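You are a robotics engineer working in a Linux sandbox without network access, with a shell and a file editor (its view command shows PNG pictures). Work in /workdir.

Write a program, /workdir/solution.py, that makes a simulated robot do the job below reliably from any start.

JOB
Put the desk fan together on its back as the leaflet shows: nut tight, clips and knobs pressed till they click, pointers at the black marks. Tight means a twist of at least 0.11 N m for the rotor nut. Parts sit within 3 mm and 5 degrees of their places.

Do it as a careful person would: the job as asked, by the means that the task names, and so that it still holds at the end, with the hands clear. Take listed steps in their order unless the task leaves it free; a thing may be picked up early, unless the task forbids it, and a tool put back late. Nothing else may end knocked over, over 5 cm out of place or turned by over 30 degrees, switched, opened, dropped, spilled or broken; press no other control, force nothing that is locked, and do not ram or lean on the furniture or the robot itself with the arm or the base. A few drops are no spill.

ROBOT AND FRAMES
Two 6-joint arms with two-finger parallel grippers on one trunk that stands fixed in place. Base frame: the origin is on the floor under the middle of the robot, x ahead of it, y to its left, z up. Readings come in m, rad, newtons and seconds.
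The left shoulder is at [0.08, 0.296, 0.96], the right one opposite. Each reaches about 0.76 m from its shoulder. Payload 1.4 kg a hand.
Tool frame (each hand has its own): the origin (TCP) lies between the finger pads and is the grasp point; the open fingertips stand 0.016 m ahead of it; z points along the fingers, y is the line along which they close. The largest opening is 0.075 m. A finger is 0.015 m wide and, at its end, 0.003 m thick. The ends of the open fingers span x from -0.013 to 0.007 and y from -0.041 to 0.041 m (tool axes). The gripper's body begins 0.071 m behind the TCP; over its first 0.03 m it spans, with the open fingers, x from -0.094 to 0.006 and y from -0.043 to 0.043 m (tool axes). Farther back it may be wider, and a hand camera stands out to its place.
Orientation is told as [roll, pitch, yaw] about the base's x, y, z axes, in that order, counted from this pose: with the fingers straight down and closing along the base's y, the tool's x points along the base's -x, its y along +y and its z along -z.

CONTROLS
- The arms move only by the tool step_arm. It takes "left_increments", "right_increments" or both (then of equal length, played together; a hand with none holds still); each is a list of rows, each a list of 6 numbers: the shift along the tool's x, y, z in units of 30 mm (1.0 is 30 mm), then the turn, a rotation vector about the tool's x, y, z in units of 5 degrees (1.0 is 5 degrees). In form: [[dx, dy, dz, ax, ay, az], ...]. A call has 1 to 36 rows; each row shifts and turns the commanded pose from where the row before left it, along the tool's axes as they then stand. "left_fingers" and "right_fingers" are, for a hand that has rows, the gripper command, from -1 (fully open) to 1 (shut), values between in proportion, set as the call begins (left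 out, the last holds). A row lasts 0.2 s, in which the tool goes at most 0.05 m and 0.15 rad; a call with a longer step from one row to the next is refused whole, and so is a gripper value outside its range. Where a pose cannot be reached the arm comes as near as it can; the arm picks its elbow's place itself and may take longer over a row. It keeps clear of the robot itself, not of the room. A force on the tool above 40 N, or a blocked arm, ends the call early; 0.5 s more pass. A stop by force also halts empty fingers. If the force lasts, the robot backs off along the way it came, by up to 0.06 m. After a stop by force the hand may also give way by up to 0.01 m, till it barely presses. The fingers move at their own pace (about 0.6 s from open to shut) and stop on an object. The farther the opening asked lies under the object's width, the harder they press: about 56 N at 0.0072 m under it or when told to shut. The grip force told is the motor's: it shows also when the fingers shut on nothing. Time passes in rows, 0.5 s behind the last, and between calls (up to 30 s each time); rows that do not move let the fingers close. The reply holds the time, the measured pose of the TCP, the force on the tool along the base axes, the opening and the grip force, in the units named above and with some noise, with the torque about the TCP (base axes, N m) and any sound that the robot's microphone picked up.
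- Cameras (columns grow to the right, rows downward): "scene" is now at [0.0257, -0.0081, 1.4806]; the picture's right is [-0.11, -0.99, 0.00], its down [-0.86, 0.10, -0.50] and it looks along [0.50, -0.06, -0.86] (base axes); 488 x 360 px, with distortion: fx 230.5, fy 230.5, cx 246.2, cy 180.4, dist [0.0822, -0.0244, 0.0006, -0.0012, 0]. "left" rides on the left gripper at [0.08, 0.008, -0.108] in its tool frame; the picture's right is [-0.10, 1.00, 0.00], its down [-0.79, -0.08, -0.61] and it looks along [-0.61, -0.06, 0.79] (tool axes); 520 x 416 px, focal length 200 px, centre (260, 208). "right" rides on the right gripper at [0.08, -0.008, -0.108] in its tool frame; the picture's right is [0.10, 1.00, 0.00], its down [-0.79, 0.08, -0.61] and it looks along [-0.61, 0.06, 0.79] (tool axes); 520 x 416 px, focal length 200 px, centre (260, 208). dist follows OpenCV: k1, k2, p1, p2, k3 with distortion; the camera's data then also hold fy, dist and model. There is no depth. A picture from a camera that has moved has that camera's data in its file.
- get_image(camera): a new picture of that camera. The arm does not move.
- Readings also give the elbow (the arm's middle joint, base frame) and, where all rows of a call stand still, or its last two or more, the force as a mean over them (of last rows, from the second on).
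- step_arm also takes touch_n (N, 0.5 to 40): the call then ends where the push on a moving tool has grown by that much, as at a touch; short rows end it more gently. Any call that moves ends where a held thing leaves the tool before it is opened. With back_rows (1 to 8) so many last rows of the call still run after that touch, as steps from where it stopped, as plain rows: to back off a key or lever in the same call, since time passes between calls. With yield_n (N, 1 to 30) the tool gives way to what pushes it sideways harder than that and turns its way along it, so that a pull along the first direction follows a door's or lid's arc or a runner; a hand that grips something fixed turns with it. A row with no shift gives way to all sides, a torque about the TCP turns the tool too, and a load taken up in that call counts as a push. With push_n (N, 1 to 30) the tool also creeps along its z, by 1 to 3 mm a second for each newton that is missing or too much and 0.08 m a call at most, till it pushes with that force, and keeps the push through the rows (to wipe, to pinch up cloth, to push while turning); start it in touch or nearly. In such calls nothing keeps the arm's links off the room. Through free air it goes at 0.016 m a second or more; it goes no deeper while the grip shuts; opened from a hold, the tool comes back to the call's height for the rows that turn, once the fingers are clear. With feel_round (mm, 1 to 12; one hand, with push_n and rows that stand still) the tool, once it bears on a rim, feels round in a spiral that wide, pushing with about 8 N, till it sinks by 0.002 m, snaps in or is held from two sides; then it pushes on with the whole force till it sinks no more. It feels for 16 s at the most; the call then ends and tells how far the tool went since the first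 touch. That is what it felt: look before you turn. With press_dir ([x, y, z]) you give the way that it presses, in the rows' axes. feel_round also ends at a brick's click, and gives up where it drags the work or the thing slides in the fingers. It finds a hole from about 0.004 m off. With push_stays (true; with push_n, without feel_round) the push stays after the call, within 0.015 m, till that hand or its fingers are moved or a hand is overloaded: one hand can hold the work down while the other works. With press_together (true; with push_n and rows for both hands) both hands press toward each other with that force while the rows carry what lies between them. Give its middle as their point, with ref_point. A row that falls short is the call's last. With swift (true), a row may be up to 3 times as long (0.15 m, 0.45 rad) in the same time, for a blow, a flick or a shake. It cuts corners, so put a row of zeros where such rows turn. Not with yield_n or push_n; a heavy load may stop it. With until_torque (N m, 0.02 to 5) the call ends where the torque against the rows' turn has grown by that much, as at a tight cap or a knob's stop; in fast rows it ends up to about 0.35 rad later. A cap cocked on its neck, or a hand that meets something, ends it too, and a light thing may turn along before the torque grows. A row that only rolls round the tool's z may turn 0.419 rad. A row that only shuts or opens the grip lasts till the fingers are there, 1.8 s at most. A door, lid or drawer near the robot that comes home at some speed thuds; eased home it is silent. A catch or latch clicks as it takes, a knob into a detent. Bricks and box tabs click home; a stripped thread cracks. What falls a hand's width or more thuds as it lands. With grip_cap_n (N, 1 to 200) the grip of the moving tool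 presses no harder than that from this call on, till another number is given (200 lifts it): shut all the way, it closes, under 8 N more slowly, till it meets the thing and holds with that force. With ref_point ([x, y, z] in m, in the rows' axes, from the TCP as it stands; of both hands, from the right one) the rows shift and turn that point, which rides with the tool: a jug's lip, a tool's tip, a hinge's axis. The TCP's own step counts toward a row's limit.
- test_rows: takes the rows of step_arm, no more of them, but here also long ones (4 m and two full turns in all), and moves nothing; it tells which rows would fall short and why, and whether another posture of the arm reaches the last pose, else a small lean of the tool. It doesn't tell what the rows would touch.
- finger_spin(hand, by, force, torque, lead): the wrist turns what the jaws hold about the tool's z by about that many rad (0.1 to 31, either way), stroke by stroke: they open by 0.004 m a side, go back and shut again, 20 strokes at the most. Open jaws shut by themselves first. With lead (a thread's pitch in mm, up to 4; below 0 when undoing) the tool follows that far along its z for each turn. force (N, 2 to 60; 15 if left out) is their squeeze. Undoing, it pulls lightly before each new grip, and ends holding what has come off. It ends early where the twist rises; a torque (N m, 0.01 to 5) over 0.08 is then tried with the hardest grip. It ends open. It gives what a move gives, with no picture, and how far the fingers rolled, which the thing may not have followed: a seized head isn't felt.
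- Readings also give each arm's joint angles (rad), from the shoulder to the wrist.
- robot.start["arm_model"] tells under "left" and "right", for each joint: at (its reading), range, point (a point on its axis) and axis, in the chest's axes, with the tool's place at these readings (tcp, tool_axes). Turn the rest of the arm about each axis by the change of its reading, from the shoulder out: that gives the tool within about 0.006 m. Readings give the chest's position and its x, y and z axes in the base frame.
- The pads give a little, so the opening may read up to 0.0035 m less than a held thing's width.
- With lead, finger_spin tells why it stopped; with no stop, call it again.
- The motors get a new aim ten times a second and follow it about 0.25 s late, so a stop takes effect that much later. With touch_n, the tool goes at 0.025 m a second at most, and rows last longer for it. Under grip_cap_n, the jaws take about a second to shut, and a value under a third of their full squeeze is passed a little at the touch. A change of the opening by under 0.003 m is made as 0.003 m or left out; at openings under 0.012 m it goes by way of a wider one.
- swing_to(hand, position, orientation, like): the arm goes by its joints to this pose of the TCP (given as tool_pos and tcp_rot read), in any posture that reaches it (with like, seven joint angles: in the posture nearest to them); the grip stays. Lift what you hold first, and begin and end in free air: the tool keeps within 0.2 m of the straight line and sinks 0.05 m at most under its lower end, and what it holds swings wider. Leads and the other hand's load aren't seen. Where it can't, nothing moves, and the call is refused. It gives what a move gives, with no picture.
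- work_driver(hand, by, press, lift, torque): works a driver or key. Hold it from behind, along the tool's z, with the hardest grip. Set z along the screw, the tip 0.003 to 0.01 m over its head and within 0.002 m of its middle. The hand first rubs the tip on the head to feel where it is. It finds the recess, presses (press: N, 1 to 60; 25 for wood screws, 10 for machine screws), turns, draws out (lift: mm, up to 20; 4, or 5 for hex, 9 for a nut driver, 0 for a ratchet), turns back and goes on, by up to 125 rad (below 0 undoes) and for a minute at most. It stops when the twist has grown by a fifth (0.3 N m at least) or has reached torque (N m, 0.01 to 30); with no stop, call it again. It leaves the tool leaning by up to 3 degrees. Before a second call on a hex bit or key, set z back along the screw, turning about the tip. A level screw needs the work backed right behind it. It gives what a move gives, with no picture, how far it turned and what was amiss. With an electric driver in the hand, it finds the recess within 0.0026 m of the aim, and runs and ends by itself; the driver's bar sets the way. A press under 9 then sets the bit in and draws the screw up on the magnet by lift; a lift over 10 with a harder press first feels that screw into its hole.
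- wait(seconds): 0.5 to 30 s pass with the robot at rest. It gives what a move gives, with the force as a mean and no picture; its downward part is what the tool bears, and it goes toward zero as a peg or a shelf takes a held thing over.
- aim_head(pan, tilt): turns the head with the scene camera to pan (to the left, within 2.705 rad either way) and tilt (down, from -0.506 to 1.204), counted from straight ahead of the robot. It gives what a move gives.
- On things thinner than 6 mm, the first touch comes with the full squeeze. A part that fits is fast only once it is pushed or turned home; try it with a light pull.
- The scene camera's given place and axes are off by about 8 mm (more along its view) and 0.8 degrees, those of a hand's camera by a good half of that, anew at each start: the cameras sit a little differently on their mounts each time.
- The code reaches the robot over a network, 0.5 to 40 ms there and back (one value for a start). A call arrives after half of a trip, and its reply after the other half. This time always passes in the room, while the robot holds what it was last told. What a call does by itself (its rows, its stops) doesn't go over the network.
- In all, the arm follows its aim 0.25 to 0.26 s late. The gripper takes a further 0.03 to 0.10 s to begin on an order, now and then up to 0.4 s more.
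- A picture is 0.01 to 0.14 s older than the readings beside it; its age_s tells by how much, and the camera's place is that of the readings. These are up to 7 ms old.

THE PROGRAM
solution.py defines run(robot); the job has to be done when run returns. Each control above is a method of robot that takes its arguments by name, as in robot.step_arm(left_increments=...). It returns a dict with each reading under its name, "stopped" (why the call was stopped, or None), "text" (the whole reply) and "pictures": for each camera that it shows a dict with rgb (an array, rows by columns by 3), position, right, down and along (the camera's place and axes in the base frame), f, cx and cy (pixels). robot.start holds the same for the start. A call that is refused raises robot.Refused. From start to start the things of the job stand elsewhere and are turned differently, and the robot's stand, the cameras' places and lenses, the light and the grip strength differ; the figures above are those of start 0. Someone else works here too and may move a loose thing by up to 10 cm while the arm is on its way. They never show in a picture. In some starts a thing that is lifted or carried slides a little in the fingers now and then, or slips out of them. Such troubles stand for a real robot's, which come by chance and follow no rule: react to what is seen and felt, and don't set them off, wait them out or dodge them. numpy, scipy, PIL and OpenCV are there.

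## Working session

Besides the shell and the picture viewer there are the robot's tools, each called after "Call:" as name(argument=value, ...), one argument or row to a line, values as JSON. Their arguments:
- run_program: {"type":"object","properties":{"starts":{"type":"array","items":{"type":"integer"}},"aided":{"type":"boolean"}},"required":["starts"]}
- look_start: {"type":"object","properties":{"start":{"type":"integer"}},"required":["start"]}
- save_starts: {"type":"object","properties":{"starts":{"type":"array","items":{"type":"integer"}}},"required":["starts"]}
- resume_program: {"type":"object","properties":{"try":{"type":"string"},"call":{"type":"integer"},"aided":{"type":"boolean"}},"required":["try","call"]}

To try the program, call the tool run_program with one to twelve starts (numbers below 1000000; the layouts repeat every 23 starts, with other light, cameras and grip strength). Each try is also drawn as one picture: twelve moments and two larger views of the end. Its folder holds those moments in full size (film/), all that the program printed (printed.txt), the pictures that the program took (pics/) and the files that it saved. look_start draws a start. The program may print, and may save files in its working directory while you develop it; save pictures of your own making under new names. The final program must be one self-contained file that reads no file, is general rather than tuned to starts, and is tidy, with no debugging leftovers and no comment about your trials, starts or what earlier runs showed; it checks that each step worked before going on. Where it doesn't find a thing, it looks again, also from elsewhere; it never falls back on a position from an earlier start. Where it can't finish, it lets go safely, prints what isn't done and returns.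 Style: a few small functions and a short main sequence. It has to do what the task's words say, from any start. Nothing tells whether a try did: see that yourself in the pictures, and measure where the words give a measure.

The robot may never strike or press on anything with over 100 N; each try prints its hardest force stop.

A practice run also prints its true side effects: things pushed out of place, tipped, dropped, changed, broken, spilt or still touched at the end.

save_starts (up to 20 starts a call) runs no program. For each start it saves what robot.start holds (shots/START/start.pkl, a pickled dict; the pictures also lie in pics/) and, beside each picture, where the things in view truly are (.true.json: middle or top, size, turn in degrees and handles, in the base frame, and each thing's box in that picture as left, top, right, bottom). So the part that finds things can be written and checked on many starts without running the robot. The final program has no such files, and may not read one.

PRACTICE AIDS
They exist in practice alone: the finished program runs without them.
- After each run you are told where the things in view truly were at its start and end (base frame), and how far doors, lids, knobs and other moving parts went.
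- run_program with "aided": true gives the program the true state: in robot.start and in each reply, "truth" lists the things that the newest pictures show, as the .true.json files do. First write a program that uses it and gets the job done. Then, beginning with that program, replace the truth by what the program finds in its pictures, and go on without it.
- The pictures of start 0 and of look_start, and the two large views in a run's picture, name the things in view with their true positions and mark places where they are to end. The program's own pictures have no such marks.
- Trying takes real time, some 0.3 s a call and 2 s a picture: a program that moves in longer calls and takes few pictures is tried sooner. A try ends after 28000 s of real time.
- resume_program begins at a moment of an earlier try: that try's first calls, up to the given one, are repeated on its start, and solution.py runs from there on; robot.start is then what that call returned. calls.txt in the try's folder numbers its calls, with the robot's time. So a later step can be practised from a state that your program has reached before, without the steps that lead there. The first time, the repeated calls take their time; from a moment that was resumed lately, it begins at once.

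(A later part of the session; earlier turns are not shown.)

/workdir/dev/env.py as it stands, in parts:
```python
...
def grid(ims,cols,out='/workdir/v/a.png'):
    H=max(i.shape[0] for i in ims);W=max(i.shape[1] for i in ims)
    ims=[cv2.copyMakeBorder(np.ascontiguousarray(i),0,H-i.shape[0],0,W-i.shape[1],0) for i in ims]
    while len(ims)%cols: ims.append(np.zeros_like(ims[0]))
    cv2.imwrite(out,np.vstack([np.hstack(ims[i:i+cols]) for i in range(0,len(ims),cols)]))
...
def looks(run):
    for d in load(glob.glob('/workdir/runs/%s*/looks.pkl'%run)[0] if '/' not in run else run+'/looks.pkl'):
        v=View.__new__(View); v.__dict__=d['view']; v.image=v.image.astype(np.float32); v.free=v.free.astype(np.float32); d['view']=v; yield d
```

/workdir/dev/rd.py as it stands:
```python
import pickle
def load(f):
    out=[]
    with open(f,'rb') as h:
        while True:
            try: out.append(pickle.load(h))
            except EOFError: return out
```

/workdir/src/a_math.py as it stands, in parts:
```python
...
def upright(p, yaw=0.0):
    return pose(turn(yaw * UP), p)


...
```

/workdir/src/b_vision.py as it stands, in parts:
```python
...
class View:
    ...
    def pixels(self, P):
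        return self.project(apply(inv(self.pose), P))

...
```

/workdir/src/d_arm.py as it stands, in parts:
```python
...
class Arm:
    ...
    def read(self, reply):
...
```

Call:
resume_program(
  try="025_start2",
  call=377,
  aided=true,
)

```text
start 2: the program ran to its end; ended at 601 s after 39 calls; force stops 0; side effects: bf speed is still touched; picture: runs/027_start2/film.png
truly, at the start (base frame, m): fan rotor middle [0.649, 0.211, 0.76], turned -90.0 degrees; front grille middle [0.645, -0.22, 0.758], turned -90.0 degrees; rotor nut middle [0.535, 0.15, 0.755], turned 180.0 degrees; grille clip middle [0.51, -0.15, 0.754], turned 180.0 degrees; grille clip middle [0.495, -0.215, 0.754], turned 180.0 degrees; grille clip middle [0.604, -0.409, 0.746], turned -69.0 degrees; grille clip middle [0.49, 0.21, 0.754], turned 180.0 degrees; speed knob middle [0.535, 0.275, 0.756], turned -55.0 degrees; timer knob middle [0.475, 0.275, 0.756], turned -55.0 degrees; room door lever middle [0.338, -0.684, 1.021], turned to -0.0 degrees (shut 0.0, open 40.0); yellow t-shirt middle [0.593, 0.46, 0.792], its own corners (two of the hem, then the upper outer ends) [[0.704, 0.485, 0.795], [0.701, 0.41, 0.789], [0.621, 0.393, 0.791], [0.624, 0.523, 0.792]], the middle of its top edge [0.705, 0.462, 0.791], 27% lying open; folded t-shirt middle [0.613, 0.452, 0.771], turned -89.0 degrees; folded t-shirt middle [0.611, 0.455, 0.75], turned -91.0 degrees
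truly, at the end (base frame, m): fan rotor middle [0.526, 0.006, 0.782], turned -2.0 degrees; front grille middle [0.522, 0.008, 0.82], turned -62.0 degrees; rotor nut middle [0.522, 0.007, 0.802], turned -74.0 degrees; grille clip middle [0.451, -0.063, 0.822], turned -171.0 degrees; grille clip middle [0.495, -0.215, 0.754], turned 180.0 degrees; grille clip middle [0.604, -0.409, 0.746], turned -69.0 degrees; grille clip middle [0.49, 0.21, 0.754], turned 180.0 degrees; speed knob middle [0.478, 0.129, 0.824], turned -3.0 degrees; timer knob middle [0.475, 0.275, 0.756], turned -55.0 degrees; desk fan case middle [0.522, 0.032, 0.786], turned -1.0 degrees; drying board middle [0.595, 0.0, 0.744], turned -90.0 degrees; yellow t-shirt middle [0.593, 0.46, 0.792], its own corners (two of the hem, then the upper outer ends) [[0.704, 0.485, 0.795], [0.701, 0.41, 0.789], [0.621, 0.393, 0.791], [0.624, 0.523, 0.792]], the middle of its top edge [0.705, 0.462, 0.791], 27% lying open; folded t-shirt middle [0.613, 0.452, 0.771], turned -89.0 degrees; folded t-shirt middle [0.611, 0.455, 0.75], turned -91.0 degrees
truly, parts that move: room door lever turns from 0 (shut) to 40 (open) degrees: -0 at the start, -0 to -0 on the way, -0 at the end
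```

```bash
cd /workdir && tail -n +8 $(ls -d runs/* | tail -1)/dbg.txt
```

```text
398    TRUE [ 0.8 -1.3 85. ] yaw -35.0 tilt 0 [0.522, 0.031, 0.786] -1.0
398 CHECKPOINT
402 [ 0.1  1.5 -4.3  0.5  0.1 -0. ] [-0.9  0.5  2.6]
402    TRUE [-1.3  0.7 69. ] yaw -35.0 tilt 0 [0.522, 0.032, 0.786] -1.0
402 CHECKPOINT
404 10 [-1.1  0.2  8.9] 0.0265 [-0.1  1.4 -4.5  0.5  0.  -0. ]
404    TRUE [-1.3  0.7 69. ] yaw -35.0 tilt 0 [0.522, 0.032, 0.786] -1.0
406 13 [-0.4  0.6 12. ] 0.0265 [-0.   1.4 -4.7  0.5  0.  -0. ]
406    TRUE [-1.3  0.7 69. ] yaw -35.0 tilt 0 [0.522, 0.032, 0.786] -1.0
408 16 [-4.8  1.7 14.6] 0.0265 [-0.1  1.3 -4.8  0.6 -0.1 -0.1]
408    TRUE [-1.3  0.7 69. ] yaw -35.0 tilt 0 [0.522, 0.032, 0.786] -1.0
409 HEARD snap
410 19 [-1.7  1.1 18.9] 0.0265 [-0.2  1.2 -5.7  0.7 -0.1 -0. ]
410    TRUE [-1.3  0.7 68. ] yaw -35.0 tilt 0 [0.522, 0.032, 0.786] -1.0
412 turn [-0.24 -0.17 -0.13]
412    TRUE [-1.3  0.7 68. ] yaw -24.0 tilt 0 [0.522, 0.032, 0.786] -1.0
414 turn [-0.26 -0.17 -0.07]
414    TRUE [-1.3  0.7 68. ] yaw -13.0 tilt 0 [0.522, 0.032, 0.786] -1.0
416 turn [-0.22 -0.26 -0.09]
416    TRUE [-1.3  0.7 68. ] yaw -2.0 tilt 0 [0.522, 0.032, 0.786] -1.0
416 CHECKPOINT
```

```bash
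cd /workdir && python - <<'EOF'
exec(open('dev/env.py').read())
ims=[]
for d in looks('027'):
    v=d['view']
    if d['side']!='left' or d['n'] not in (387,389,394,416): continue
    for x in d['truth']:
        if 'speed' in x['name']:
            T=upright(np.array(x['centre'])-[0.004,-0.002,0.012])
            if d['kind']: T=d['tool']@d['held']
            c=v.pixels(T[None,:3,3]+[0,0,0.008])[0].astype(int)
            ims.append(cv2.resize(v.image[c[1]-45:c[1]+45,c[0]-45:c[0]+45][::-1,::-1,::-1].clip(0,255).astype(np.uint8),None,fx=4,fy=4,interpolation=cv2.INTER_CUBIC))
grid(ims,4)
EOF
ls /tmp/views.pkl; cat dev/t3.py
```

```text
/tmp/views.pkl
exec(open('/workdir/dev/env.py').read())
N={'fan rotor':ROTOR,'rotor nut':NUT,'front grille':GRILLE,'grille clip':CLIP,'speed knob':BLUE_KNOB,'timer knob':ORANGE_KNOB}
err={k:[] for k in N}; t0=time.time()
for n,v,th,W in views():
    v=v.without(apply(W,CASE_HULL))
    for name,k in N.items():
        v.log=[]; F=find_parts(v,k,0.746); used=set()
        for x in th:
            if x['name']!=name: continue
            c=np.array(x['centre'],float)+([0.0011,0.0044,0] if k is ROTOR else 0)
            vis=np.mean(lookup(v.free,v.pixels(c+circle(0,k.radius+0.003,12)[0]))>0.99)
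            m=[i for i,T in enumerate(F) if norm(apply(T,[0,0,(k.height+.002)/2])[:2]-c[:2])<0.012]
            if m:
                T=F[m[0]]; used.add(m[0]); tilt=np.degrees(np.arccos(T[2,2]))
                err[name].append(np.r_[(apply(T,[0,0,(k.height+.002)/2])-c)*1000,tilt-x['tilt'],np.degrees(wrap(yaw_of(T)-np.radians(x['yaw']+(90 if k in KNOBS else 0)),k.period or 1e-9)),v.log[m[0]]])
            elif vis>0.9 and norm(v.pose[:3,3]-c)<0.47: print('miss',n,name,c,x['tilt'],'dist',norm(v.pose[:3,3]-c).round(2),[int(norm(p[:2]-c[:2])*1000) for p in spots(v,k,0.746)[:8]])
        for i,T in enumerate(F):
            if i not in used: print('false',n,name,(T[:3,3]-W[:3,3]*[0,1,0]).round(3),np.round(v.log[i],2))
for k,e in err.items(): e=np.array(e); print(k,len(e),e.mean(0).round(2),e.std(0).round(2),'min',e[:,5:].min(0).round(2))
print(time.time()-t0)
```

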